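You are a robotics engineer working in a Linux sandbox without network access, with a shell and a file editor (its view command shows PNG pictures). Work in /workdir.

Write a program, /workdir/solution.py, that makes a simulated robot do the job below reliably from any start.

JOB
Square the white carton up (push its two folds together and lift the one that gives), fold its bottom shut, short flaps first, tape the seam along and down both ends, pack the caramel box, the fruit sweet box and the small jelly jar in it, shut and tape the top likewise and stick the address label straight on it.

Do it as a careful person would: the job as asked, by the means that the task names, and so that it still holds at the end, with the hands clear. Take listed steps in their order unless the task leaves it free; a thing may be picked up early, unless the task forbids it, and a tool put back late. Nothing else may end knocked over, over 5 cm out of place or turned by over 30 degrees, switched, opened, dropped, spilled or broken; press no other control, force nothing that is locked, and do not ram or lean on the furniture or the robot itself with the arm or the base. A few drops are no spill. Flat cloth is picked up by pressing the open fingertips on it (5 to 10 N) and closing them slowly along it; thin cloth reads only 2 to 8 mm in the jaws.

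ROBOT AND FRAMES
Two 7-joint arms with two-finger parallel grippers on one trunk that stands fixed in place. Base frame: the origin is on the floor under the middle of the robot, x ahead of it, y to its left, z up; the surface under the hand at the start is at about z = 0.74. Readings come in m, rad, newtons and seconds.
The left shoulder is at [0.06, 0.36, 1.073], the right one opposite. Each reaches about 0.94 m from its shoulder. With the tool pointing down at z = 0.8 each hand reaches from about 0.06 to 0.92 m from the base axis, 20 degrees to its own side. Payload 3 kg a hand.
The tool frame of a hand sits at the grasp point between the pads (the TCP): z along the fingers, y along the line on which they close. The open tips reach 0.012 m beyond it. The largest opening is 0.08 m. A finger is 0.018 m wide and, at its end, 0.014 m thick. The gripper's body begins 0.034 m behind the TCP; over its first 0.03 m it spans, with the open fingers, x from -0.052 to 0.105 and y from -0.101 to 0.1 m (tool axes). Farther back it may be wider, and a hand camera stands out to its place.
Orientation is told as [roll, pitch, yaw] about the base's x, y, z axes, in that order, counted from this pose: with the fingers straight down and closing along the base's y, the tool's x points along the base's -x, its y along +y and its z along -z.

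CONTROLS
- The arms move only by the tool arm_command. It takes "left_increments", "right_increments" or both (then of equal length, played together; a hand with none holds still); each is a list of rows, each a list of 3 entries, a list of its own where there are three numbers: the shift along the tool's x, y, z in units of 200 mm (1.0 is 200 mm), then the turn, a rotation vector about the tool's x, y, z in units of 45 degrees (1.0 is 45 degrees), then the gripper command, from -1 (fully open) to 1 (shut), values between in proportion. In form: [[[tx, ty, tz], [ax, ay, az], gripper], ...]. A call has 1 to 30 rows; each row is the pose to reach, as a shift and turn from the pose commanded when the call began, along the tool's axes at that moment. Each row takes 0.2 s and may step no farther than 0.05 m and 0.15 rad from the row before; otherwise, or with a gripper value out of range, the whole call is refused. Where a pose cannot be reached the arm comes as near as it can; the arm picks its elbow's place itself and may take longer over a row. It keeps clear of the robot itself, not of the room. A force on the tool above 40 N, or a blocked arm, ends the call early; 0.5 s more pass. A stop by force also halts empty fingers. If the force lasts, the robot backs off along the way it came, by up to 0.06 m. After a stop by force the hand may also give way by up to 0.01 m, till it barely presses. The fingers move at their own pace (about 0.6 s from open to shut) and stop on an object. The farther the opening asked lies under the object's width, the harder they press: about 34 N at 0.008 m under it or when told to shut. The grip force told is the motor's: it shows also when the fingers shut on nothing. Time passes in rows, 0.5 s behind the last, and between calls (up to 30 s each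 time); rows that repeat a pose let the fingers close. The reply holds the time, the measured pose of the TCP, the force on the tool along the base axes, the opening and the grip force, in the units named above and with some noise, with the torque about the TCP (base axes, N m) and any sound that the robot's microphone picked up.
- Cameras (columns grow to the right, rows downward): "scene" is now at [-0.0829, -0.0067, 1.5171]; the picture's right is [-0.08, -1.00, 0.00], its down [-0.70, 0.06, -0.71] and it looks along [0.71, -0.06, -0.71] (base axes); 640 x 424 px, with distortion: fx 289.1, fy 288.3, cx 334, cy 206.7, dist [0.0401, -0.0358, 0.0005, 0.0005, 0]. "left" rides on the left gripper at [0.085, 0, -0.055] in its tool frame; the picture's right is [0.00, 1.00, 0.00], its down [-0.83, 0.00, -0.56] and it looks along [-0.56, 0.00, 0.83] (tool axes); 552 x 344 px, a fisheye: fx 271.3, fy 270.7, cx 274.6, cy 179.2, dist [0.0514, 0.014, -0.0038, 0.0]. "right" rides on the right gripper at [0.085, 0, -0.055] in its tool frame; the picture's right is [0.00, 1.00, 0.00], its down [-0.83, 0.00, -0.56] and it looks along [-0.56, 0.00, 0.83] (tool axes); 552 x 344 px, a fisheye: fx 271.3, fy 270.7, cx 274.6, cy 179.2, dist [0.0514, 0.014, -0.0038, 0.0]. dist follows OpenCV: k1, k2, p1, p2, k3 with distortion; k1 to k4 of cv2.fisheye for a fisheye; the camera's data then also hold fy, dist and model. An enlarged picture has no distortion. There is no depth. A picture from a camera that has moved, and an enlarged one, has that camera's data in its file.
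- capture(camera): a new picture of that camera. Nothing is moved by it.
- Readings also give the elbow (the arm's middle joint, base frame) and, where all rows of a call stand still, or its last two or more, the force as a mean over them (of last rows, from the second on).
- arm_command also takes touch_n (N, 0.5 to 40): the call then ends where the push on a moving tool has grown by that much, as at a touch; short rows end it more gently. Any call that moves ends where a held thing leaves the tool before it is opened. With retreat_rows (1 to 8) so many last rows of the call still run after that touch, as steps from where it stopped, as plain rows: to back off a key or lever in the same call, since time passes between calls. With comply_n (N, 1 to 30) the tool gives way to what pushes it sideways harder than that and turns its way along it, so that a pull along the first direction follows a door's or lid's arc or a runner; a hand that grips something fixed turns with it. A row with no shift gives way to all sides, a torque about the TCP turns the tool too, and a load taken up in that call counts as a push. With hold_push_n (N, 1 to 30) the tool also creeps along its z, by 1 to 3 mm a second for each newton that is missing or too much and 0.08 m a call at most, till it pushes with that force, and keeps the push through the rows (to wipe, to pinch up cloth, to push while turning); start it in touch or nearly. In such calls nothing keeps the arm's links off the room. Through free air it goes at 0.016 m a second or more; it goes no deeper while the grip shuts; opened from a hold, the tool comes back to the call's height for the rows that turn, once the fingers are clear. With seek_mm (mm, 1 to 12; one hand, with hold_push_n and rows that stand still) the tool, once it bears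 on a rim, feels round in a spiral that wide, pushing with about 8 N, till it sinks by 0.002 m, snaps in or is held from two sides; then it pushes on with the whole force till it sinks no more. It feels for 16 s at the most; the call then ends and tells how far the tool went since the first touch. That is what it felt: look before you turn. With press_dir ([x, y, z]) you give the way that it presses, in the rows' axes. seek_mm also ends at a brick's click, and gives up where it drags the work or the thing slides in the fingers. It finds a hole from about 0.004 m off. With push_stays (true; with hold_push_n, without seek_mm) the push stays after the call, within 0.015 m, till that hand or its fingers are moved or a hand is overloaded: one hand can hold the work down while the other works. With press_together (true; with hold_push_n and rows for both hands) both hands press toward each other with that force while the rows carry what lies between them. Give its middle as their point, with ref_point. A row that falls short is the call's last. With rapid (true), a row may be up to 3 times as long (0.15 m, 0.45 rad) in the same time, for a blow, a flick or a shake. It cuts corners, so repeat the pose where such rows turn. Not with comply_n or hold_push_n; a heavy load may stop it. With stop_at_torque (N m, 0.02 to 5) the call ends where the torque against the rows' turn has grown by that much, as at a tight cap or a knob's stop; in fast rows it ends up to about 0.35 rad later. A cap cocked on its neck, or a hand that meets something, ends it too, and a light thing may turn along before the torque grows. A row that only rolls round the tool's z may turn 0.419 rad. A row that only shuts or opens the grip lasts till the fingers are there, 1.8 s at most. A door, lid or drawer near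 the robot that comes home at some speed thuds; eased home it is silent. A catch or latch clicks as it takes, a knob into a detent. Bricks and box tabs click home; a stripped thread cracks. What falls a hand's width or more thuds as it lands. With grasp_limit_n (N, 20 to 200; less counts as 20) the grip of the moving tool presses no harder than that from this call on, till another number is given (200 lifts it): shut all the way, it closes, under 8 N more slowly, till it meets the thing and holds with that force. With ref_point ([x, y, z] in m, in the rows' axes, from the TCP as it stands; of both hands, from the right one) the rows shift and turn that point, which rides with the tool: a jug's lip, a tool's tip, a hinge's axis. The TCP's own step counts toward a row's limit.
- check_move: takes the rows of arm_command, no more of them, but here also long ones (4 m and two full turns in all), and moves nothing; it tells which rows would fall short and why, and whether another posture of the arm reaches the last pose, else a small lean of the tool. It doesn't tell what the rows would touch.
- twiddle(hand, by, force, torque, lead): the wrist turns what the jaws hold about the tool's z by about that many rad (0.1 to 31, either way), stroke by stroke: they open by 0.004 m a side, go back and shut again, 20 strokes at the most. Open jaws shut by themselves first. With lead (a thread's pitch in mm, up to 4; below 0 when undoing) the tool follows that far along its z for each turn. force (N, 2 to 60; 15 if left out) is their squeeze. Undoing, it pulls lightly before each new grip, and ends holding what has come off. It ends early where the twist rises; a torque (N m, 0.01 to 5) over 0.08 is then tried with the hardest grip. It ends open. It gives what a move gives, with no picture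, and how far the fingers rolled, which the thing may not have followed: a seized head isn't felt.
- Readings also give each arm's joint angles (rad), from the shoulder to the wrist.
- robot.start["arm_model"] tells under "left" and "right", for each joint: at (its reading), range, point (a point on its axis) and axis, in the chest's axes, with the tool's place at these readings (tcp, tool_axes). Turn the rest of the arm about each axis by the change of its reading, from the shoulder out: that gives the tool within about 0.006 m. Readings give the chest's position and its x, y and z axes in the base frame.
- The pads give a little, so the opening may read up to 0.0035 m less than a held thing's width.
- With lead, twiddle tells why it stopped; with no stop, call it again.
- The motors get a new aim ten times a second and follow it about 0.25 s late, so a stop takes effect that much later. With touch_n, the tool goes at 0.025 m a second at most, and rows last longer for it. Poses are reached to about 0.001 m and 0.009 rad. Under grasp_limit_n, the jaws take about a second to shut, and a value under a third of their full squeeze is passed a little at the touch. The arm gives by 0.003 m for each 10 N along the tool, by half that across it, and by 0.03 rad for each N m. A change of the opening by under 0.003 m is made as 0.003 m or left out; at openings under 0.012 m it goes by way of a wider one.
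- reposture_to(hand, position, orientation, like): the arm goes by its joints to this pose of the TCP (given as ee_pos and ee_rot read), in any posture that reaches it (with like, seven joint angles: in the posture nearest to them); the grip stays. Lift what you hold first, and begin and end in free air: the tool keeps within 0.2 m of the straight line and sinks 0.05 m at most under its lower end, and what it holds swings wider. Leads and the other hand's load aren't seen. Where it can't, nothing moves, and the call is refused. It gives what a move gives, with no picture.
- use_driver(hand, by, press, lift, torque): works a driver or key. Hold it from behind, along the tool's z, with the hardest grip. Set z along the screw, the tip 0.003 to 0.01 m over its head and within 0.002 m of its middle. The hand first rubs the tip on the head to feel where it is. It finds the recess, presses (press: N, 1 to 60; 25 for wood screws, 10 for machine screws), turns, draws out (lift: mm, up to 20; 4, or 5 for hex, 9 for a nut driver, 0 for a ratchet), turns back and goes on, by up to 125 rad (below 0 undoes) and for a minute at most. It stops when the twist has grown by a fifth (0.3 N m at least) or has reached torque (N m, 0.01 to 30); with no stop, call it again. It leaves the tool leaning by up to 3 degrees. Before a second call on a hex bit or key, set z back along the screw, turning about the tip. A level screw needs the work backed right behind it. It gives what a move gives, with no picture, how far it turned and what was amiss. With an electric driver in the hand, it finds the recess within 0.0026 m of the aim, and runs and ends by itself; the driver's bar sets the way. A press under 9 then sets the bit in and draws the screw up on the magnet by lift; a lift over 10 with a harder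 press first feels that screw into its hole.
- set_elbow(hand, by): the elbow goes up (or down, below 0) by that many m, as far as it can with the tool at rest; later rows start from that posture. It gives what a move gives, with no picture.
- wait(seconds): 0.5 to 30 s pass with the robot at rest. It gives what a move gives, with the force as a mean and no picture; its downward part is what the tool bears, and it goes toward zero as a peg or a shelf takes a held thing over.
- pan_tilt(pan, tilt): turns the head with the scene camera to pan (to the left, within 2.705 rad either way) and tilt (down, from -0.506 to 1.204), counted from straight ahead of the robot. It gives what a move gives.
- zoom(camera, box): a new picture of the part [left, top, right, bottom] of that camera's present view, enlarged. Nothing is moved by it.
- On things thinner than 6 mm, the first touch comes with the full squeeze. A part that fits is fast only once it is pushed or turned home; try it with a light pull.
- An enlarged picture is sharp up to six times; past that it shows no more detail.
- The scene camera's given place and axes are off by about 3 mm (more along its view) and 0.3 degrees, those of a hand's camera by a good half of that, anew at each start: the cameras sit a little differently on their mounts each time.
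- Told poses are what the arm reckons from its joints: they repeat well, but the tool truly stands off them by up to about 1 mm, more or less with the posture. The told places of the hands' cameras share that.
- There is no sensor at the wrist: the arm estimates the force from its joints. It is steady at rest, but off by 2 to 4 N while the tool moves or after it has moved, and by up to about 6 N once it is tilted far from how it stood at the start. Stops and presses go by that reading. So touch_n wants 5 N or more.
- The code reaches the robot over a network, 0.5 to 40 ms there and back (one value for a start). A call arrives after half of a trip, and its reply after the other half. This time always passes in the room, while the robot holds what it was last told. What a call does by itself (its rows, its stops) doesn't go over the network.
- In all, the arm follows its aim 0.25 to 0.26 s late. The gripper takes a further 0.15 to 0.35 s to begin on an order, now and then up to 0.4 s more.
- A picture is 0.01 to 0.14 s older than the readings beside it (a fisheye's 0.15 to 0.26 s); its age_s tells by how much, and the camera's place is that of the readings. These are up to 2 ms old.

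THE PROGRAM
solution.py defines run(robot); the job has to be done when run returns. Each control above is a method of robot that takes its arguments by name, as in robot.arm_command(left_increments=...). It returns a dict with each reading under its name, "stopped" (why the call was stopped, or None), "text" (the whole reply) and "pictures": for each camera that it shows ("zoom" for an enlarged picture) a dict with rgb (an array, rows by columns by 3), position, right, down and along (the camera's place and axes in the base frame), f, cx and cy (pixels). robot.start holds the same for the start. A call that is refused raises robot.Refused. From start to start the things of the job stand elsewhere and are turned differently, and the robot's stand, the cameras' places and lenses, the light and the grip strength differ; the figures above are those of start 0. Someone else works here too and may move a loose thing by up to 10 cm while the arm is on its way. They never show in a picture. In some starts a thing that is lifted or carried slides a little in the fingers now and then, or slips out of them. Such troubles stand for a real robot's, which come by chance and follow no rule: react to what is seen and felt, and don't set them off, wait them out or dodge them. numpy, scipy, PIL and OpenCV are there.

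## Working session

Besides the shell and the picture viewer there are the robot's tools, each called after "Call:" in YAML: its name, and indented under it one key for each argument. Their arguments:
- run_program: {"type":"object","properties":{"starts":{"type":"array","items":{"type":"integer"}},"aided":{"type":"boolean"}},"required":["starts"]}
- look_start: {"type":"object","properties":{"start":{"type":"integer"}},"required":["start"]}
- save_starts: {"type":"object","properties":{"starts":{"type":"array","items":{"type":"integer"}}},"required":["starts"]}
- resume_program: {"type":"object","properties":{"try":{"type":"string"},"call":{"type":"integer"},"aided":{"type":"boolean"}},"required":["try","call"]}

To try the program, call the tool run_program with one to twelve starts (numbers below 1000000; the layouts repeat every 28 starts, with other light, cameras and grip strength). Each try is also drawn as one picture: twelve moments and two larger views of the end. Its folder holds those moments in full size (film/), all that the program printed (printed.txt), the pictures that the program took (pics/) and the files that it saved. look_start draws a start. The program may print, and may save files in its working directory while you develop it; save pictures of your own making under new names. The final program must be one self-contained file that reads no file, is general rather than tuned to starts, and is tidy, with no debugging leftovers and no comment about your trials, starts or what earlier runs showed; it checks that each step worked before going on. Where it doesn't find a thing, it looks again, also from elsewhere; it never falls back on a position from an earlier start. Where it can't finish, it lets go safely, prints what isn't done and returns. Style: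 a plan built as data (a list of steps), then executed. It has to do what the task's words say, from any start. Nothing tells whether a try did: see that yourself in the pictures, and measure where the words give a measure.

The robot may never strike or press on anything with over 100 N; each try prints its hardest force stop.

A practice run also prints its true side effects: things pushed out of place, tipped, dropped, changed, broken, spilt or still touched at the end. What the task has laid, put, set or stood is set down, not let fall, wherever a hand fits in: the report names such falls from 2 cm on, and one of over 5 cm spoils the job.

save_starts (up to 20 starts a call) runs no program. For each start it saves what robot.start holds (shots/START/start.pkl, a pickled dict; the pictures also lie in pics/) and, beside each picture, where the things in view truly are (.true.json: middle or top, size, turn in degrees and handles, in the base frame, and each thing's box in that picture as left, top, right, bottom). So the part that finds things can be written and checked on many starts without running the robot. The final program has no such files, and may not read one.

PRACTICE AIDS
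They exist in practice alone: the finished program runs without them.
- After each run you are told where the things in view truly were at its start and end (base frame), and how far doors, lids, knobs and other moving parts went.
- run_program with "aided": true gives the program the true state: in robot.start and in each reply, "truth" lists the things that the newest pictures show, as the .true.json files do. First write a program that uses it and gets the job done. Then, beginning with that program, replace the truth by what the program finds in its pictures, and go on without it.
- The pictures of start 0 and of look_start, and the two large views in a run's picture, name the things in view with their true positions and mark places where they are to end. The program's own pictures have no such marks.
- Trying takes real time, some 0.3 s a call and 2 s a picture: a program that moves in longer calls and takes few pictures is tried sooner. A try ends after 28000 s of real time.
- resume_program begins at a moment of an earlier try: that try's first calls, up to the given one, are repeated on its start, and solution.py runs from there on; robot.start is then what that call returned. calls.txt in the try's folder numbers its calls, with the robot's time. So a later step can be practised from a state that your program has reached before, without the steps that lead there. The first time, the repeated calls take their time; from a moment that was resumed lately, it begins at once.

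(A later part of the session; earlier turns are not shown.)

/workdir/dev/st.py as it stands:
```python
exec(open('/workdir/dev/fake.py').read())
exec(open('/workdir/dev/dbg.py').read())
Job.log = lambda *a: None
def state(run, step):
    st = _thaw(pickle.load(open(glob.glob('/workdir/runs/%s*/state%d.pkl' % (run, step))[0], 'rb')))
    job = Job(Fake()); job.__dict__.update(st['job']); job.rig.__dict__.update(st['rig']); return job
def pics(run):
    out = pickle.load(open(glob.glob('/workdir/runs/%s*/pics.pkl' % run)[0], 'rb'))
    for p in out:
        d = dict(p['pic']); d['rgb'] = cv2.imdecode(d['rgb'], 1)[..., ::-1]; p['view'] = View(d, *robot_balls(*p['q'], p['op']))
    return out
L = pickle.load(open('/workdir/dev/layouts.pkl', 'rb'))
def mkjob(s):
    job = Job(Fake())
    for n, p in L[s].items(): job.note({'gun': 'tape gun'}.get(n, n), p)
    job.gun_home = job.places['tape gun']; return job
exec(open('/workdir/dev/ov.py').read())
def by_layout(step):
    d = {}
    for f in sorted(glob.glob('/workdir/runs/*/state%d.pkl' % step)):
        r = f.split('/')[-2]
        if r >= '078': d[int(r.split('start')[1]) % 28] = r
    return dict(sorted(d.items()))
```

View /workdir/view/m.png

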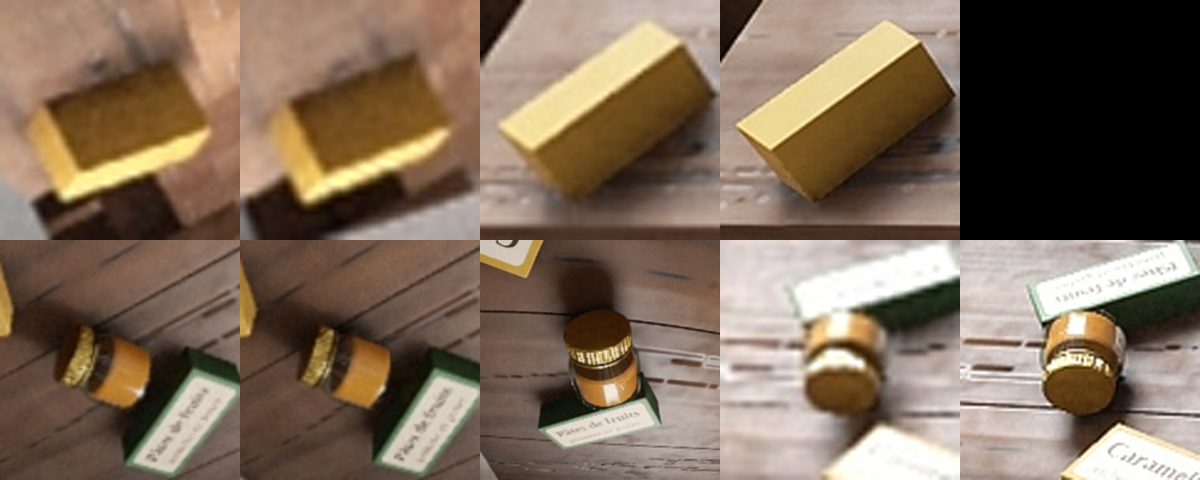

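```bash
cd /workdir && export OMP_NUM_THREADS=1 && grep -l "" runs/0[7-9]*/printed.txt runs/1*/printed.txt | wc -l; grep -H "FAILED \(2\|16\|17\|18\|7\|25\|26\) " runs/0[7-9]*/printed.txt runs/1*/printed.txt | sed 's/runs.//; s/.printed.txt//' | cut -c1-120 | grep -v "not to be seen\|does not stay"; sed -n 76,140p src/d_wthings.py | head -20; cat src/a_geom.py
```

```text
134
078_start33:FAILED 17 #374 the fruit sweet box catches on something in the carton []
078_start33:FAILED 17 #389 the fruit sweet box catches on something in the carton []
078_start41:FAILED 16 #290 the left arm finds no way there ['take', 'reach_for', 'approach']
078_start45:FAILED 2 #31 the left arm was stopped on its way ['shift_goods', 'put', 'approach']
078_start51:FAILED 17 #321 the fruit sweet box catches on something in the carton []
087_start55:FAILED 2 #112 the left arm was stopped on its way ['shift_goods', 'put', 'approach']
088_start55:FAILED 16 #314 the left arm was stopped on its way ['approach', 'travel', 'swing']
088_start63:FAILED 2 #42 the left arm was stopped on its way ['shift_goods', 'put', 'approach']
088_start66:FAILED 2 #32 the left arm was stopped on its way ['shift_goods', 'put', 'approach']
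088_start68:FAILED 2 #42 the left arm was stopped on its way ['shift_goods', 'put', 'approach']
089_start71:FAILED 2 #48 the left arm was stopped on its way ['shift_goods', 'put', 'approach']
089_start81:FAILED 17 #336 the left arm was stopped on its way ['approach', 'travel', 'swing']
092_start89:FAILED 26 #519 the right arm finds no way there ['carry_gun', 'put', 'approach']
092_start89:FAILED 26 #522 the right arm finds no way there ['carry_gun', 'put', 'approach']
092_start89:FAILED 26 #525 the right arm finds no way there ['carry_gun', 'put', 'approach']
093_start84:FAILED 2 #19 the left arm was stopped on its way ['shift_goods', 'put', 'approach']
093_start88:FAILED 16 #325 the left arm was stopped on its way ['approach', 'travel', 'swing']
093_start89:FAILED 2 #29 the left arm was stopped on its way ['shift_goods', 'put', 'approach']
093_start89:FAILED 17 #374 the left arm was stopped on its way ['approach', 'travel', 'swing']
093_start92:FAILED 2 #49 the left arm was stopped on its way ['shift_goods', 'put', 'approach']
104_start118:FAILED 17 #353 the left arm was stopped on its way ['approach', 'travel', 'swing']
104_start119:FAILED 2 #44 the left arm was stopped on its way ['shift_goods', 'put', 'approach']
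104_start120:FAILED 2 #19 the left arm was stopped on its way ['shift_goods', 'put', 'approach']
105_start130:FAILED 2 #19 the left arm was stopped on its way ['shift_goods', 'put', 'approach']
105_start98:FAILED 2 #18 the left arm was stopped on its way ['shift_goods', 'put', 'approach']
    return 0, place, 0


def prism(corner, a, b, c):
    """The six sides of a slanted block."""
    return [(corner + shift * k, p, q) for shift, p, q in ((a, b, c), (b, a, c), (c, a, b)) for k in (0, 1)]


def lying_tube(x, y, yaw, angle):
    """The opened carton on its front wall, with the short walls at this angle to it."""
    pose = laid(x, y, yaw)
    u, w, _ = pose.R.T
    half = LONG + CARD / sin(max(angle, 60))
    return Panels(prism(pose.at(-half, -HIGH - FLAP + 0.001, 0), 2 * half * u, 2 * (HIGH + FLAP - 0.001) * w,
                        2 * WIDE * (u * cos(angle) + Z * sin(angle)) + 2 * CARD * Z))


class Carton:
    """The carton as it stands: its place, its height when shut, how far its upper flaps are folded, and how far it is out of square."""

from collections import namedtuple
from contextlib import suppress
from copy import copy
from functools import partial
from itertools import islice, product
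from operator import itemgetter

import cv2
import numpy as np
from scipy import ndimage
from scipy.optimize import least_squares
from scipy.spatial.transform import Rotation

# ---------------------------------------------------------------- geometry

X, Y, Z = np.eye(3)
TABLE = 0.74
HANDS = ('left', 'right')
SIDE = {'left': -1, 'right': 1}
DOWN = np.diag([-1.0, 1.0, -1.0])


class Failed(Exception):
    """A step did not work."""


class Unreachable(Failed):
    """No way was found for an arm."""


def vec(*a):
    return np.array(a, float)


def sin(deg):
    return np.sin(np.radians(deg))


def cos(deg):
    return np.cos(np.radians(deg))


def norm(v):
    return np.linalg.norm(v, axis=-1)


def unit(v):
    return v / norm(v)[..., None]


def heading(v):
    return np.degrees(np.arctan2(v[1], v[0]))


def wrap(deg, period=360):
    return (deg + period / 2) % period - period / 2


def turn(axis, deg):
    return Rotation.from_rotvec(axis * np.radians(deg)).as_matrix()


def axes(z, x):
    """The frame with this z axis whose x axis is nearest to x."""
    z = unit(z)
    x = unit(x - z * (x @ z))
    return np.stack([x, np.cross(z, x), z], 1)


def steps(a, b, size):
    return np.linspace(a, b, int(np.ceil(abs(b - a) / size)) + 1)


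class Pose:
    """Place and axes of a thing, or of a tool with the opening of its jaws."""

    def __init__(self, p, R, opening=0.0):
        self.p, self.R, self.opening = np.array(p, float), R, opening

    def __add__(self, shift):
        return Pose(self.p + shift, self.R, self.opening)

    def __sub__(self, shift):
        return Pose(self.p - shift, self.R, self.opening)

    def __matmul__(self, inner):
        return Pose(self.p + self.R @ inner.p, self.R @ inner.R, inner.opening)

    def inverse(self):
        return Pose(-self.p @ self.R, self.R.T)

    def at(self, *local):
        return self.p + self.R @ vec(*local)

    def all(self, points):
        return np.array(points)[:, :3] @ self.R.T + self.p

    def jaws(self, opening):
        return Pose(self.p, self.R, opening)

    def turned(self, R, about):
        return Pose(about + R @ (self.p - about), R @ self.R, self.opening)


def laid(x, y, yaw):
    return Pose((x, y, TABLE), turn(Z, yaw))


def place_of(pose):
    return vec(*pose.p[:2], heading(pose.R[:, 0]))


def between(poses, step=0.03, angle=0.12):
    """Evenly spaced poses through the given ones, without the first."""
    out = []
    for a, b in zip(poses, poses[1:]):
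        rv = Rotation.from_matrix(a.R.T @ b.R).as_rotvec()
        n = int(max(1, np.ceil(norm(b.p - a.p) / step), np.ceil(norm(rv) / angle)))
        for k in np.arange(1, n + 1) / n:
            out.append(Pose(a.p + (b.p - a.p) * k, a.R @ Rotation.from_rotvec(rv * k).as_matrix(), b.opening))
    return out


class Box:
    """A block in the room: middle, axes and half sizes."""

    def __init__(self, c, R, half):
        self.c, self.R, self.half = np.array(c, float), R, np.array(half, float)

    def at(self, *local):
        return self.c + self.R @ vec(*local)


def distance(boxes, points):
    """How far each point is from the nearest of the boxes."""
    R = np.float32([box.R for box in boxes]).transpose(2, 0, 1)
    middle, half = np.float32([(box.c @ box.R, box.half) for box in boxes]).transpose(1, 2, 0)[..., None]
    d = np.abs(R @ np.float32(points).reshape(-1, 3).T - middle) - half
    return (np.sqrt((np.maximum(d, 0) ** 2).sum(0)) + np.minimum(d.max(0), 0)).min(0).reshape(points.shape[:-1])


def apart(a, a_radii, b, b_radii):
    """The least gap between two sets of balls, for each row of their middles."""
    squares = np.einsum('nki,nki->nk', a, a)[:, :, None] + np.einsum('nki,nki->nk', b, b)[:, None] - 2 * a @ b.transpose(0, 2, 1)
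    return (np.sqrt(np.abs(squares)) - (a_radii[:, None] + b_radii)).min((1, 2))
```

```bash
cd /workdir && export OMP_NUM_THREADS=1 && cat dev/dbg.py | head -150; cat dev/mk.sh; cat dev/bench.py
```

```text
# ---- dev helpers
import time as _time, os as _os, pickle as _pk, base64 as _b64, traceback as _tb, zlib as _zl
np.set_printoptions(suppress=True, linewidth=250, precision=4)
_TRIES = 4
def truth(rep): return {t['name']: t for t in rep.get('truth', [])}
def ang(T):
    return ' '.join('%s=%.0f' % (''.join(w[0] for w in t['name'].split()[2:4]), t['now']) for t in sorted(T.values(), key=lambda t: t['name'].split()[::-1]) if 'now' in t and 'flap' in t['name'] and abs(t['now']) > 1.5 and abs(t['now'] - 90.3) > 0.6)
def ctrue(T):
    th = 90.0
    for n, f in (('left wall', 0), ('right wall', 0), ('back wall', 1)):
        if 'white carton ' + n in T: th = T['white carton ' + n]['now']; th = 180 - th if f else th
    e = vec(cos(th), 0, sin(th)); nr = vec(sin(th), 0, -cos(th))
    mid = {'front': -e * 0.085 - Z * 0.00175, 'back': e * 0.085 + Z * 0.00175, 'right': X * 0.12 + nr * 0.00175, 'left': -X * 0.12 - nr * 0.00175}
    M, P = [], []
    for n, t in T.items():
        wd = n.split()
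        if n == 'white carton': M.append(mid['front']); P.append(t['centre'])
        elif wd[-1] == 'wall':
            M.append(mid[wd[2]]); P.append(t['centre'])
            M.append({'right': X * 0.12 - e * 0.085, 'back': X * 0.12 + e * 0.085, 'left': -X * 0.12 + e * 0.085}[wd[2]]); P.append(t['pivot'])
        elif wd[-1] == 'flap':
            M.append(mid[wd[2]] + Y * (0.0495 if wd[2] in ('left', 'right') else 0.053) * (1 if wd[3] == 'top' else -1)); P.append(t['pivot'])
    if len(M) < 4: return None
    M, P = np.array(M), np.array(P)
    R = Rotation.align_vectors(P - P.mean(0), M - M.mean(0))[0].as_matrix()
    return P.mean(0) - R @ M.mean(0), R, th
_NAMES = {'tape gun': 'red tape gun', 'label': 'address label', 'jelly jar': 'small jelly jar'}
def true_place(T, n):
    if n in ('flat carton', 'tube'):
        c = ctrue(T)
        return None if c is None else vec(*(c[0] - c[1] @ vec(cos(c[2]), 0, sin(c[2])) * 0.085)[:2], heading(c[1][:, 0]))
    if n == 'sight':
        c = ctrue(T); return None if c is None else vec(*c[0][:2], heading(c[1][:, 0]))
    t = T.get(_NAMES.get(n, n))
    return None if t is None or n == 'leaflet' else vec(*t['centre'][:2], t['yaw'] + (90 if n == 'label' else 0))
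def perr(x, t, n=''):
    return '' if t is None else 'ERR %.0f,%.0f/%.1f' % (*(1000 * (x[:2] - t[:2])), 0 if 'jar' in n else wrap(x[2] - t[2], 180))
class Spy:
    def __init__(s, r, n=0): s.r = r; s.start = r.start; s.Refused = r.Refused; s.T = truth(r.start); s.now = dict(s.T); s.n = n; s.pics = []; s.trace = {}; s.last = r.start; s.tag = ''; s.inhand = {}; s.rest = {}; s.job = namedtuple('J', 'held')({})
    def watch(s):
        for n in ('caramel box', 'fruit sweet box', 'small jelly jar', 'red tape gun', 'address label', 'white carton', 'label feeder'):
            t = s.now.get(n)
            if t is None: continue
            hand = [h for h, (m, _) in s.job.held.items() if _NAMES.get(m, m) == n]
            if hand:
                R = Rotation.from_euler('xyz', s.last[hand[0] + '_ee_rot']).as_matrix() @ DOWN
                loc = 1000 * (np.array(t['centre']) - s.last[hand[0] + '_ee_pos']) @ R
                if n in s.inhand and norm(loc - s.inhand[n]) > (6 if 'tape the' in s.tag else 3): print('  !SLIP #%d' % s.n, n, s.inhand[n].round(), loc.round(), t['yaw'], t.get('tilt')); s.inhand[n] = loc
                s.inhand.setdefault(n, loc); s.rest.pop(n, None)
            else:
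                s.inhand.pop(n, None)
                busy = (n == 'white carton' and 'carton' in s.tag) or ('label' in n and 'label' in s.tag)
                if n in s.rest and norm(s.rest[n] - t['centre']) > 0.02 and not busy and abs(t['centre'][2] - s.rest[n][2] - 0.1) > 0.03: print('  !MOVED #%d' % s.n, n, s.rest[n], t['centre'], t['yaw'], t.get('tilt'))
                s.rest[n] = np.array(t['centre'])
    def closest(s):
        q = [np.array(s.last[h + '_joint angles']) for h in HANDS]
        (a, ra), (b, rb) = (body(h, x[None], finger_balls(s.last[h + '_grip_width'])) for h, x in zip(HANDS, q))
        d = norm(a[0][:, None] - b[0][None]) - ra[:, None] - rb
        return [(*map(int, np.unravel_index(k, d.shape)), round(1000 * d.flat[k])) for k in np.argsort(d, None)[:3]], q[0].round(3).tolist(), q[1].round(3).tolist()
    def __getattr__(s, n):
        def f(**kw):
            try: rep = getattr(s.r, n)(**kw)
            except s.r.Refused as e: print('  REFUSED', n, str(e)[:200]); raise
            s.n += 1
            if truth(rep): s.now = truth(rep)
            if truth(rep) and 'left_ee_pos' in rep: s.last = rep
            if truth(rep): s.watch()
            s.T.update(s.now)
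            if 'time' in rep and 'left_joint angles' in rep: s.last = rep; s.trace[s.n] = {k: v for k, v in rep.items() if k.startswith(('left_', 'right_', 'time'))}
            if n in ('capture', 'zoom'):
                p = dict(list(rep['pictures'].values())[0]); p['rgb'] = cv2.imencode('.jpg', np.asarray(p['rgb'])[..., ::-1], [1, 97, 7, 0x111111])[1]
                s.pics.append(dict(pic=p, cam=kw['camera'], n=s.n, tag=s.tag, T=dict(s.T), q=[s.last[h + '_joint angles'] for h in HANDS], op=[s.last[h + '_grip_width'] for h in HANDS], rep={k: v for k, v in s.last.items() if 'ee_' in k}))
            if rep.get('stopped') and 'as much as was asked' not in rep['stopped']: print('  STOP #%d' % s.n, rep['stopped'][:160])
            if n == 'arm_command':
                note = ' '.join(l for l in rep['text'].split('\n') if l and not any(l.startswith(k) for k in ('time', 'left_', 'right_', 'chest', 'head pan')))
                if any(k in note for k in ('short', 'reach', 'limit', 'clear', 'blocked', 'left the', 'slid', 'slip')) and not rep.get('stopped'): print('  NOTE #%d' % s.n, note[:170], s.closest())
                s.note = note
            if 'heard: ' in rep['text']: print('  SOUND #%d' % s.n, rep['text'].split('heard: ')[1].split('\n')[0])
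            if n == 'reposture_to':
                d = np.abs(np.array(rep[kw['hand'] + '_joint angles']) - kw['like']).max()
                if d > 0.25: print('  reposture off by %.2f' % d)
            return rep
        return f
def _freeze(o):
    if isinstance(o, (Box, Pose, Carton)): return ('@', type(o).__name__, _freeze({k: v for k, v in o.__dict__.items() if k != 'at'}))
    if isinstance(o, Layout): return ('@L', list(o))
    if isinstance(o, dict): return {k: _freeze(v) for k, v in o.items()}
    if isinstance(o, (list, tuple)): return type(o)(_freeze(v) for v in o)
    return o
def _thaw(o):
    if isinstance(o, tuple) and len(o) == 2 and isinstance(o[0], str) and o[0] == '@L': return Layout(*o[1])
    if isinstance(o, tuple) and len(o) == 3 and isinstance(o[0], str) and o[0] == '@':
        x = object.__new__(globals()[o[1]]); x.__dict__.update(_thaw(o[2]))
        if o[1] == 'Carton': x = Carton(x.place, BOTTOM_UP if x.pose.p[2] > 0.9 else UPRIGHT, x.short, x.long)
        return x
    if isinstance(o, dict): return {k: _thaw(v) for k, v in o.items()}
    if isinstance(o, (list, tuple)): return type(o)(_thaw(v) for v in o)
    return o
def _log(job, tag, *a):
    rig = job.rig; spy = rig.robot; T = spy.now
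    if tag == 'find': print('  find %s %s %.2f %.2f' % (a[0], np.round(a[1], 3), a[2], a[3]), perr(a[1], true_place(spy.T, a[0]), a[0])); return
    if tag == 'bench': return
    c = ctrue(T); C = job.carton.pose.R if job.carton else np.eye(3)
    out = [' #%d' % spy.n, tag, *[np.round(x, 4) if isinstance(x, (float, np.ndarray)) else x for x in a]]
    if tag in ('sight', 'tube', 'confirm'): out = out[:2] + [a[0][:2].round(3), a[0][2:].round(1), '%.2f' % a[1], perr(a[0], true_place(T, tag.replace('confirm', 'sight')))]
    else: out += ['F', (rig.force('left') @ C).round(0), (rig.force('right') @ C).round(0)]
    if c is not None: out += [ang(T), 'th=%.1f c=%s yaw=%.1f tilt=%.1f' % (c[2], c[0].round(3), heading(c[1][:, 0]), np.degrees(np.arccos(min(1, np.abs(c[1][2]).max()))))]
    print(' '.join(' '.join(map(str, out)).split()))
Job.log = _log
Rig.force = lambda s, h: np.array(s.reading[h + '_ft_force'])
def _gunlog(job):
    rig = job.rig; g = rig.pose('right') @ GUN_GRIP.inverse(); T = rig.robot.now
    out = 'rol %s w=%.1f' % ((1000 * (job.carton.pose.inverse().at(*g.at(*GUN_ROLLER)))).round(0), 1000 * rig.width('right'))
    out += ' G=%.0f' % rig.reading['right_grasp_force']
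    out += ' M=%.2f' % (rig.reading['right_torque'] @ job.carton.w)
    if 'red tape gun' in T: out += ' off %s' % (1000 * (g.inverse().at(*T['red tape gun']['centre']) - Z * 0.029)).round(0)
    return out
Job.gunlog = _gunlog
def _labellog(job):
    t = job.rig.robot.now.get('address label')
    return '' if t is None else '%s yaw %.0f tilt %s' % ((1000 * job.rig.pose('right').inverse().at(*t['centre'])).round(0), wrap(t['yaw'] - heading(job.rig.pose('right').R[:, 0]), 180), t.get('tilt'))
Job.labellog = _labellog
Job.goodslog = lambda job: [(n[0], *(1000 * laid(*job.carton.place).inverse().at(*t['centre'])).round().astype(int).tolist(), t.get('tilt')) for n, t in job.rig.robot.now.items() if 'box' in n or 'jar' in n]
Job.stucklog = lambda job: [((1000 * job.carton.pose.inverse().at(*t['centre'])).round(), round(wrap(t['yaw'] - job.carton.place[2], 90), 1), t.get('tilt')) for n, t in job.rig.robot.now.items() if n == 'address label']
def _layoutlog(job):
    l = job.layout; lying = job.places['flat carton']
    return ' '.join(map(str, [(l.clear - lying).round(2) if l.aside else '', (l.flat - lying).round(2), l.bench.round(2), (l.berth - l.home)[:2].round(2), (l.parking - l.berth).round(2) if l.aside else '']))
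Job.layoutlog = _layoutlog
_play = Rig.play
def _play2(rig, paths, aimed=None, **o):
    if not (aimed and o): return _play(rig, paths, aimed, **o)
    P = paths['right']; job = rig.robot.job
    for i in range(0, len(P), 30):
        r = _play(rig, {'right': P[i:i + 30]}, aimed, **o); aimed = P[i:i + 30][-1]
        job.log('rolled', (1000 * job.carton.pose.inverse().at(*(aimed @ GUN_GRIP.inverse()).at(*GUN_ROLLER))).round()[::2], '%.1f' % (Rotation.from_matrix(rig.pose('right').R @ aimed.R.T).as_rotvec(degrees=True) @ job.carton.w), job.gunlog())
        if r: return r
    return False
Rig.play = _play2
def run(robot):
    global print
    import builtins
    logf = open('log.txt', 'w')
    def print(*a):
        line = ' '.join(map(str, a)); logf.write(line + '\n'); logf.flush()
        if _LOUD or line.split()[0] in ('FAILED', 'END', 'GAVE', 'ERROR'): builtins.print(line[:900 if _LOUD or 'ERROR' in line else 130])
    state = _thaw(_pk.loads(_zl.decompress(_b64.b64decode(_STATE)))) if _STATE else None
    spy = Spy(robot, state['n'] if state else 0); job = spy.job = Job(spy); i = 0
    if state:
        job.__dict__.update(state['job']); job.rig.__dict__.update(state['rig']); names = [p[0] for p in PLAN]; i = names.index(state['next']) if state['next'] in names else state['i']
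    t0 = _time.time(); failures = [0] * len(PLAN)
#!/bin/bash
# mk.sh LAST [run-prefix step [extra file]] : dev build; resumes before that step of that run
cd /workdir; { cat src/[a-y]*.py dev/dbg.py; echo "_LAST = ${1:-99}"; echo "_LOUD = ${LOUD:-0}"; } > solution.py
if [ -n "$2" ] && [ "$2" != - ]; then python3 - $2 $3 <<'P'
import sys,glob,pickle,base64,zlib
d=glob.glob('runs/%s*'%sys.argv[1])[0]; b=open('%s/state%s.pkl'%(d,sys.argv[2]),'rb').read(); st=pickle.loads(b)
open('solution.py','a').write('_STATE = %r\n'%base64.b64encode(zlib.compress(b)).decode())
print('resume',d[5:],st['n'],'t',st['t'],[l for l in open(d+'/calls.txt').read().split('\n') if l.startswith('%d '%st['n'])])
P
else echo "_STATE = None" >> solution.py; fi
[ -n "$4" ] && cat $4 >> solution.py; python3 -m py_compile solution.py
exec(open('/workdir/dev/st.py').read())
import sys
cases = pickle.load(open('/workdir/dev/cases.pkl', 'rb'))
def mkview(p):
    d = dict(p['pic']); d['rgb'] = cv2.imdecode(d['rgb'], 1)[..., ::-1]; return View(d, *robot_balls(*p['q'], p['op']))
def run(name, show=0.75, neg=True):
    rows = []
    for c in cases:
        if c['name'] != name or c['res'] > 0.0026 or (c['p']['start'] == 40 and c['p']['i'] > 44): continue
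        v = mkview(c['p']); job = Job(Fake()); got = []
        job.log = lambda tag, *a: got.append(a)
        for n in THINGS:
            if n not in ('table', 'leaflet', name):
                t = true_place(c['p']['T'], n)
                if t is not None and (n != 'flat carton' or ctrue(c['p']['T'])[2] < 6): job.note(n, t)
        job.find(name, [v], around(c['tp'] + (0.01, -0.02, 0), 0.13))
        _, place, score, share = got[-1]
        e = 1000 * norm(place[:2] - c['tp'][:2]); a = 0 if name == JAR else abs(wrap(place[2] - c['tp'][2], 180))
        fs = fh = 0
        if neg:
            job.rig.room['carton'] = [Box(b.c, b.R, b.half + (0.012, 0.012, 0)) for b in placed(THINGS[name].blocks, laid(*c['tp']))]
            job.find(name, [v], around(c['tp'], 0.13)); fs, fh = got[-1][2:]
        rows.append((c['p']['cam'] == 'scene', score, share, e, a, fs, fh))
        if score < show or share < 0.6 or e > (16 if rows[-1][0] else 5) or a > 3 or fs + fh / 2 > score + share / 2 - 0.35:
            print(' ', c['p']['start'], c['p']['i'], c['p']['cam'], '%.2f %.2f err %.1f %.1f  false %.2f %.2f' % rows[-1][1:])
    r = np.array(rows, float)
    for k in (0, 1):
        x = r[r[:, 0] == k]
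        if len(x): print(name, 'scene' if k else 'hand', len(x), 'score', np.percentile(x[:, 1], [0, 10, 50]).round(2), 'share', np.percentile(x[:, 2], [0, 10, 50]).round(2), 'err', np.percentile(x[:, 3], [50, 90, 100]).round(1), 'false', np.percentile(x[:, 5], [50, 90, 100]).round(2), np.percentile(x[:, 6], [50, 90, 100]).round(2))
if __name__ == '__main__':
    for n in sys.argv[1:]: run({'c': CARAMEL, 'f': FRUIT, 'j': JAR, 'g': 'tape gun', 'l': 'label', 'k': 'flat carton'}[n], 0.65)
```

```bash
cd /workdir && export OMP_NUM_THREADS=1 && rm -rf dev/src_105 && cp -r src dev/src_105 && sed -n 1,25p src/e_paths.py; grep -n -A5 "def finger_balls" src/b_arm.py; sed -n 151,200p dev/dbg.py; cat dev/dry.py; grep -n "LOADS" src/*.py | cut -c1-150; cat dev/ed.py
```

```text
# ---------------------------------------------------------------- paths of the hands

TIP, TIP_HALF, TIP_THICK = 0.012, 0.0088, 0.014
GUN_GRIP = Pose((-0.041, -0.018, 0.029), axes(vec(sin(25), 0, -cos(25)), X), 0.045)
GUN_ROLLER, GUN_HUB = vec(0.141, -0.05, 0.029), vec(0.037, 0.008, 0.054)
GUN_BALLS = [*((0.037 + 0.026 * cos(a), 0.008 + 0.026 * sin(a), 0.029, 0.034) for a in range(0, 360, 72)),
             (0.125, -0.04, 0.029, 0.03), (-0.138, -0.018, 0.029, 0.02), (-0.1, -0.018, 0.029, 0.02)]
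ROLLER, TAIL = 0.0125, 0.047    # the roller's radius; how far it runs down each end
GUN_TILTS = (110, 60)    # how far the gun points down as it comes on to the top, and to cut
ROLLER_PUSH = (8, 6.5, 5.6)    # how hard the roller presses, in N: less the farther it is to the side of the jaws
PUSH_GIVE, TWIST_GIVE = 0.0004, 2.5    # how far arm and grip yield: m for each N, degrees for each N m
PAD = 0.025    # the length over which the pads bear on the gun's handle
LABEL_ASIDE = 0.042    # how far from the seam the label's middle lies


def leaning(toward, deg, camera):
    """Tool axes with the fingers down and the wrist leaning toward a level direction."""
    return axes(-Z * cos(deg) - toward * sin(deg), camera)


def tip_at(point, R, way, opening=0.0):
    """The hand whose fingertips, pressing this way, just touch the point."""
    return Pose(point - R @ vec(np.sign(R[:, 0] @ way) * TIP_HALF, 0, TIP), R, opening)


115:def finger_balls(opening):
116-    return [(0, s * (opening / 2 + y), z, r) for s in (-1, 1) for y, z, r in ((0.007, 0.002, 0.011), (0.013, -0.02, 0.014))]
117-
118-
    if state and job.bench is None and job.carton: job.bench = job.layout.bench
    try:
        while i < min(len(PLAN), _LAST + 1):
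            job.tries = max(failures[i:]); step = PLAN[i]; spy.tag = step.what
            print('== %d %s #%d t=%.0f real %.0f' % (i, step.what, spy.n, job.rig.reading['time'], _time.time() - t0))
            try: step.action(job, *step.arguments)
            except (Failed, robot.Refused) as e:
                print('FAILED %d #%d' % (i, spy.n), e, [f.name for f in _tb.extract_tb(e.__traceback__)][2:5])
                print('  joints', [job.rig.joints(h).round(3).tolist() for h in HANDS])
                failures[i] += 1
                job.back_off()
                if failures[i] >= _TRIES: print('GAVE UP'); job.give_up(); break
                i -= step.back; continue
            i += 1
            st = dict(n=spy.n, t=spy.last['time'], i=i, next=PLAN[i][0] if i < len(PLAN) else None, job={k: v for k, v in job.__dict__.items() if k not in ('rig', 'failures', 'looks')}, rig={k: job.rig.__dict__[k] for k in ('room', 'load', 'opening')})
            with suppress(Exception):
                if not _os.path.exists('state%d.pkl' % i): _pk.dump(_freeze(st), open('state%d.pkl' % i, 'wb'))
        if 'extra' in globals(): extra(job)
        print('END #%d real %.0f' % (spy.n, _time.time() - t0))
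    except Exception: print('ERROR', _tb.format_exc()[-350:])
    _pk.dump(spy.pics, open('pics.pkl', 'wb')); _pk.dump(spy.trace, open('trace.pkl', 'wb'))
# kinematic dry run with perfect perception: python3 dev/dry.py layouts...
exec(open('/workdir/dev/st.py').read())
class Dry:
    Refused = KeyError
    def __init__(s):
        s.q = {'left': vec(0.113, -0.248, 0.145, 2.403, 0.044, 0.983, 0.229), 'right': vec(0.257, 0.113, 0.099, 2.033, -0.014, 0.995, 0.361)}; s.w = {h: 0.08 for h in HANDS}; s.n = 0; s.tag = ''; s.now = {}; s.G = 21; s.trav = 0; s.tilt = 0
    def wait(s, **k):
        s.n += 1; r = {'stopped': None, 'text': ''}
        for h in HANDS:
            p = tool_pose(h, s.q[h])
            r.update({h + '_joint angles': s.q[h], h + '_grip_width': s.w[h], h + '_ee_pos': p.p, h + '_ee_rot': Rotation.from_matrix(p.R @ DOWN).as_euler('xyz'), h + '_ft_force': np.zeros(3), h + '_torque': np.zeros(3), h + '_grasp_force': s.G})
        return r
    def check_move(s, **k): return {'text': ''}
    def reposture_to(s, hand, like, **k):
        s.trav += norm((s.q[hand] - like)[:6]); s.q[hand] = np.array(like)
        if s.job.rig.load[hand]: s.tilt = max(s.tilt, np.degrees(np.arccos(-0.9999 * tool_pose(hand, s.q[hand]).R[2, 2])))
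        return s.wait()
    def arm_command(s, **k):
        for h in HANDS:
            rows = k.get(h + '_increments')
            if rows:
                if s.tag == 'open the carton' and k.get('touch_n') == 8: rows = rows[:len(rows) * 3 // 4]
                if s.tag == 'open the carton' and k.get('hold_push_n', 0) > 17: rows = [[np.array(t) + np.array(k['press_dir']) * 0.015, a, g] for t, a, g in rows]
                p = last = tool_pose(h, s.q[h]); P = [p @ Pose(np.array(t) * 0.2, Rotation.from_rotvec(np.array(a) * 45, degrees=True).as_matrix()) for t, a, g in rows]
                for x in P:
                    if norm(x.p - last.p) > 0.05 or Rotation.from_matrix(last.R.T @ x.R).magnitude() > 0.15: s.out.append('ROW!%s' % s.tag)
                    last = x
                tr, miss = follow(h, P, s.q[h][None]); s.q[h] = tr[0, -1]
                if miss[0] > 0.004: s.out.append('MISS %s %s %.3f' % (s.tag, h, miss[0]))
                w = (1 - rows[-1][2]) * 0.04
                if w > 0: s.w[h] = w
                elif 'grasp_limit_n' in k:
                    near = [n for n in LOADS if n in s.job.rig.room and distance(s.job.rig.room[n], p.p[None])[0] < 0.005]
                    s.w[h] = LOADS[near[0]].width if near else 0.003
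        return s.wait()
Rig.view = lambda s, *a: s.views.setdefault(a[0])
def fit(views, model, guess, *a): return np.array(guess, float), 1.0
def _find(job, name, *a): job.note(name, job.places.get(name, job.truth[name])); return True
Job.find = _find
for n in ('gunlog', 'labellog', 'goodslog', 'stucklog'): setattr(Job, n, lambda j: '')
exec(open('/workdir/dev/dry_stubs.py').read())
def dry(s, last=99):
    r = Dry(); job = r.job = Job(r); job.truth = {{'gun': 'tape gun'}.get(n, n): p for n, p in L[s % 28].items()}; out = r.out = []
    if s >= 28:
        g = np.random.default_rng(s); job.truth = {n: p + g.normal(0, 1, 3) * (0.004, 0.004, 0.7) for n, p in job.truth.items()}
    job.log = lambda *a: out.append(' '.join(' '.join(map(str, a[1:])).split()).replace('[ ', '[').replace('. ', ' ').replace('.]', ']')) if a[0] in os.environ.get('TAGS', 'poised').split() else out.append(a[1][0].upper()) if a[0] == 'spots' else None
    t = time.time(); r.G = 21 + 10 * (s % 2)
    for step in PLAN[:last + 1]:
        r.tag = step.what; t1 = time.time()
        if step.action.__name__ in SKIP: continue
        try: step.action(job, *step.arguments)
        except Failed as e: out.append('FAILED %s: %s %s' % (step.what, e, [f.name for f in _tb.extract_tb(e.__traceback__)][2:6])); break
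        if time.time() - t1 > 15: out.append('(%s %.0fs)' % (step.what[:9], time.time() - t1))
    print(s, *out, '#%d %.0frad %.0fdeg %.0fs' % (r.n, r.trav, r.tilt, time.time() - t), flush=True)
    return job
if __name__ == '__main__':
    for s in map(int, sys.argv[1:]): dry(s, int(os.environ.get('LAST', 99)))
src/f_job.py:7:LOADS = {name: Load(width - 0.002, 20, 30 if name == JAR else 180,
src/f_job.py:10:LOADS['tape gun'] = Load(0.022, 200, 360, GUN_BALLS)
src/f_job.py:209:        rig, width = self.rig, LOADS[name].width
src/f_job.py:226:                   for skew in skews for grip in grips for spin in range(0, 360, LOADS[name].period)]
src/f_job.py:229:            if self.grasp(hand, name, over, grip, over, LOADS[name].force):
src/f_job.py:235:        self.rig.load[hand] = carried(LOADS[name].balls, grip)
src/f_job.py:238:        return abs(self.rig.width(hand) - LOADS[self.held[hand][0]].width) > 0.01
src/g_steps.py:222:    job.put('left', [spot + (0, 0, spin) for spot in spots for spin in range(0, 360, LOADS[name].period)])
src/g_steps.py:227:    grips = [laid(*(place + Z * spin)) @ BERTHS[name].grip for spin in range(0, 360, LOADS[name].period)]
def _f(f): return '/workdir/' + (f if '/' in f else 'src/%s.py' % f)
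def sub(f,*pairs):
    f=_f(f); s=open(f).read()
    for a,b in zip(pairs[::2],pairs[1::2]):
        assert a in s,(f,a)
        s=s.replace(a,b)
    open(f,'w').write(s)
def cut(f,a,b,new):
    f=_f(f); s=open(f).read(); i=s.index(a); j=s.index(b,i+1) if b else len(s)
    open(f,'w').write(s[:i]+new+s[j:])
```

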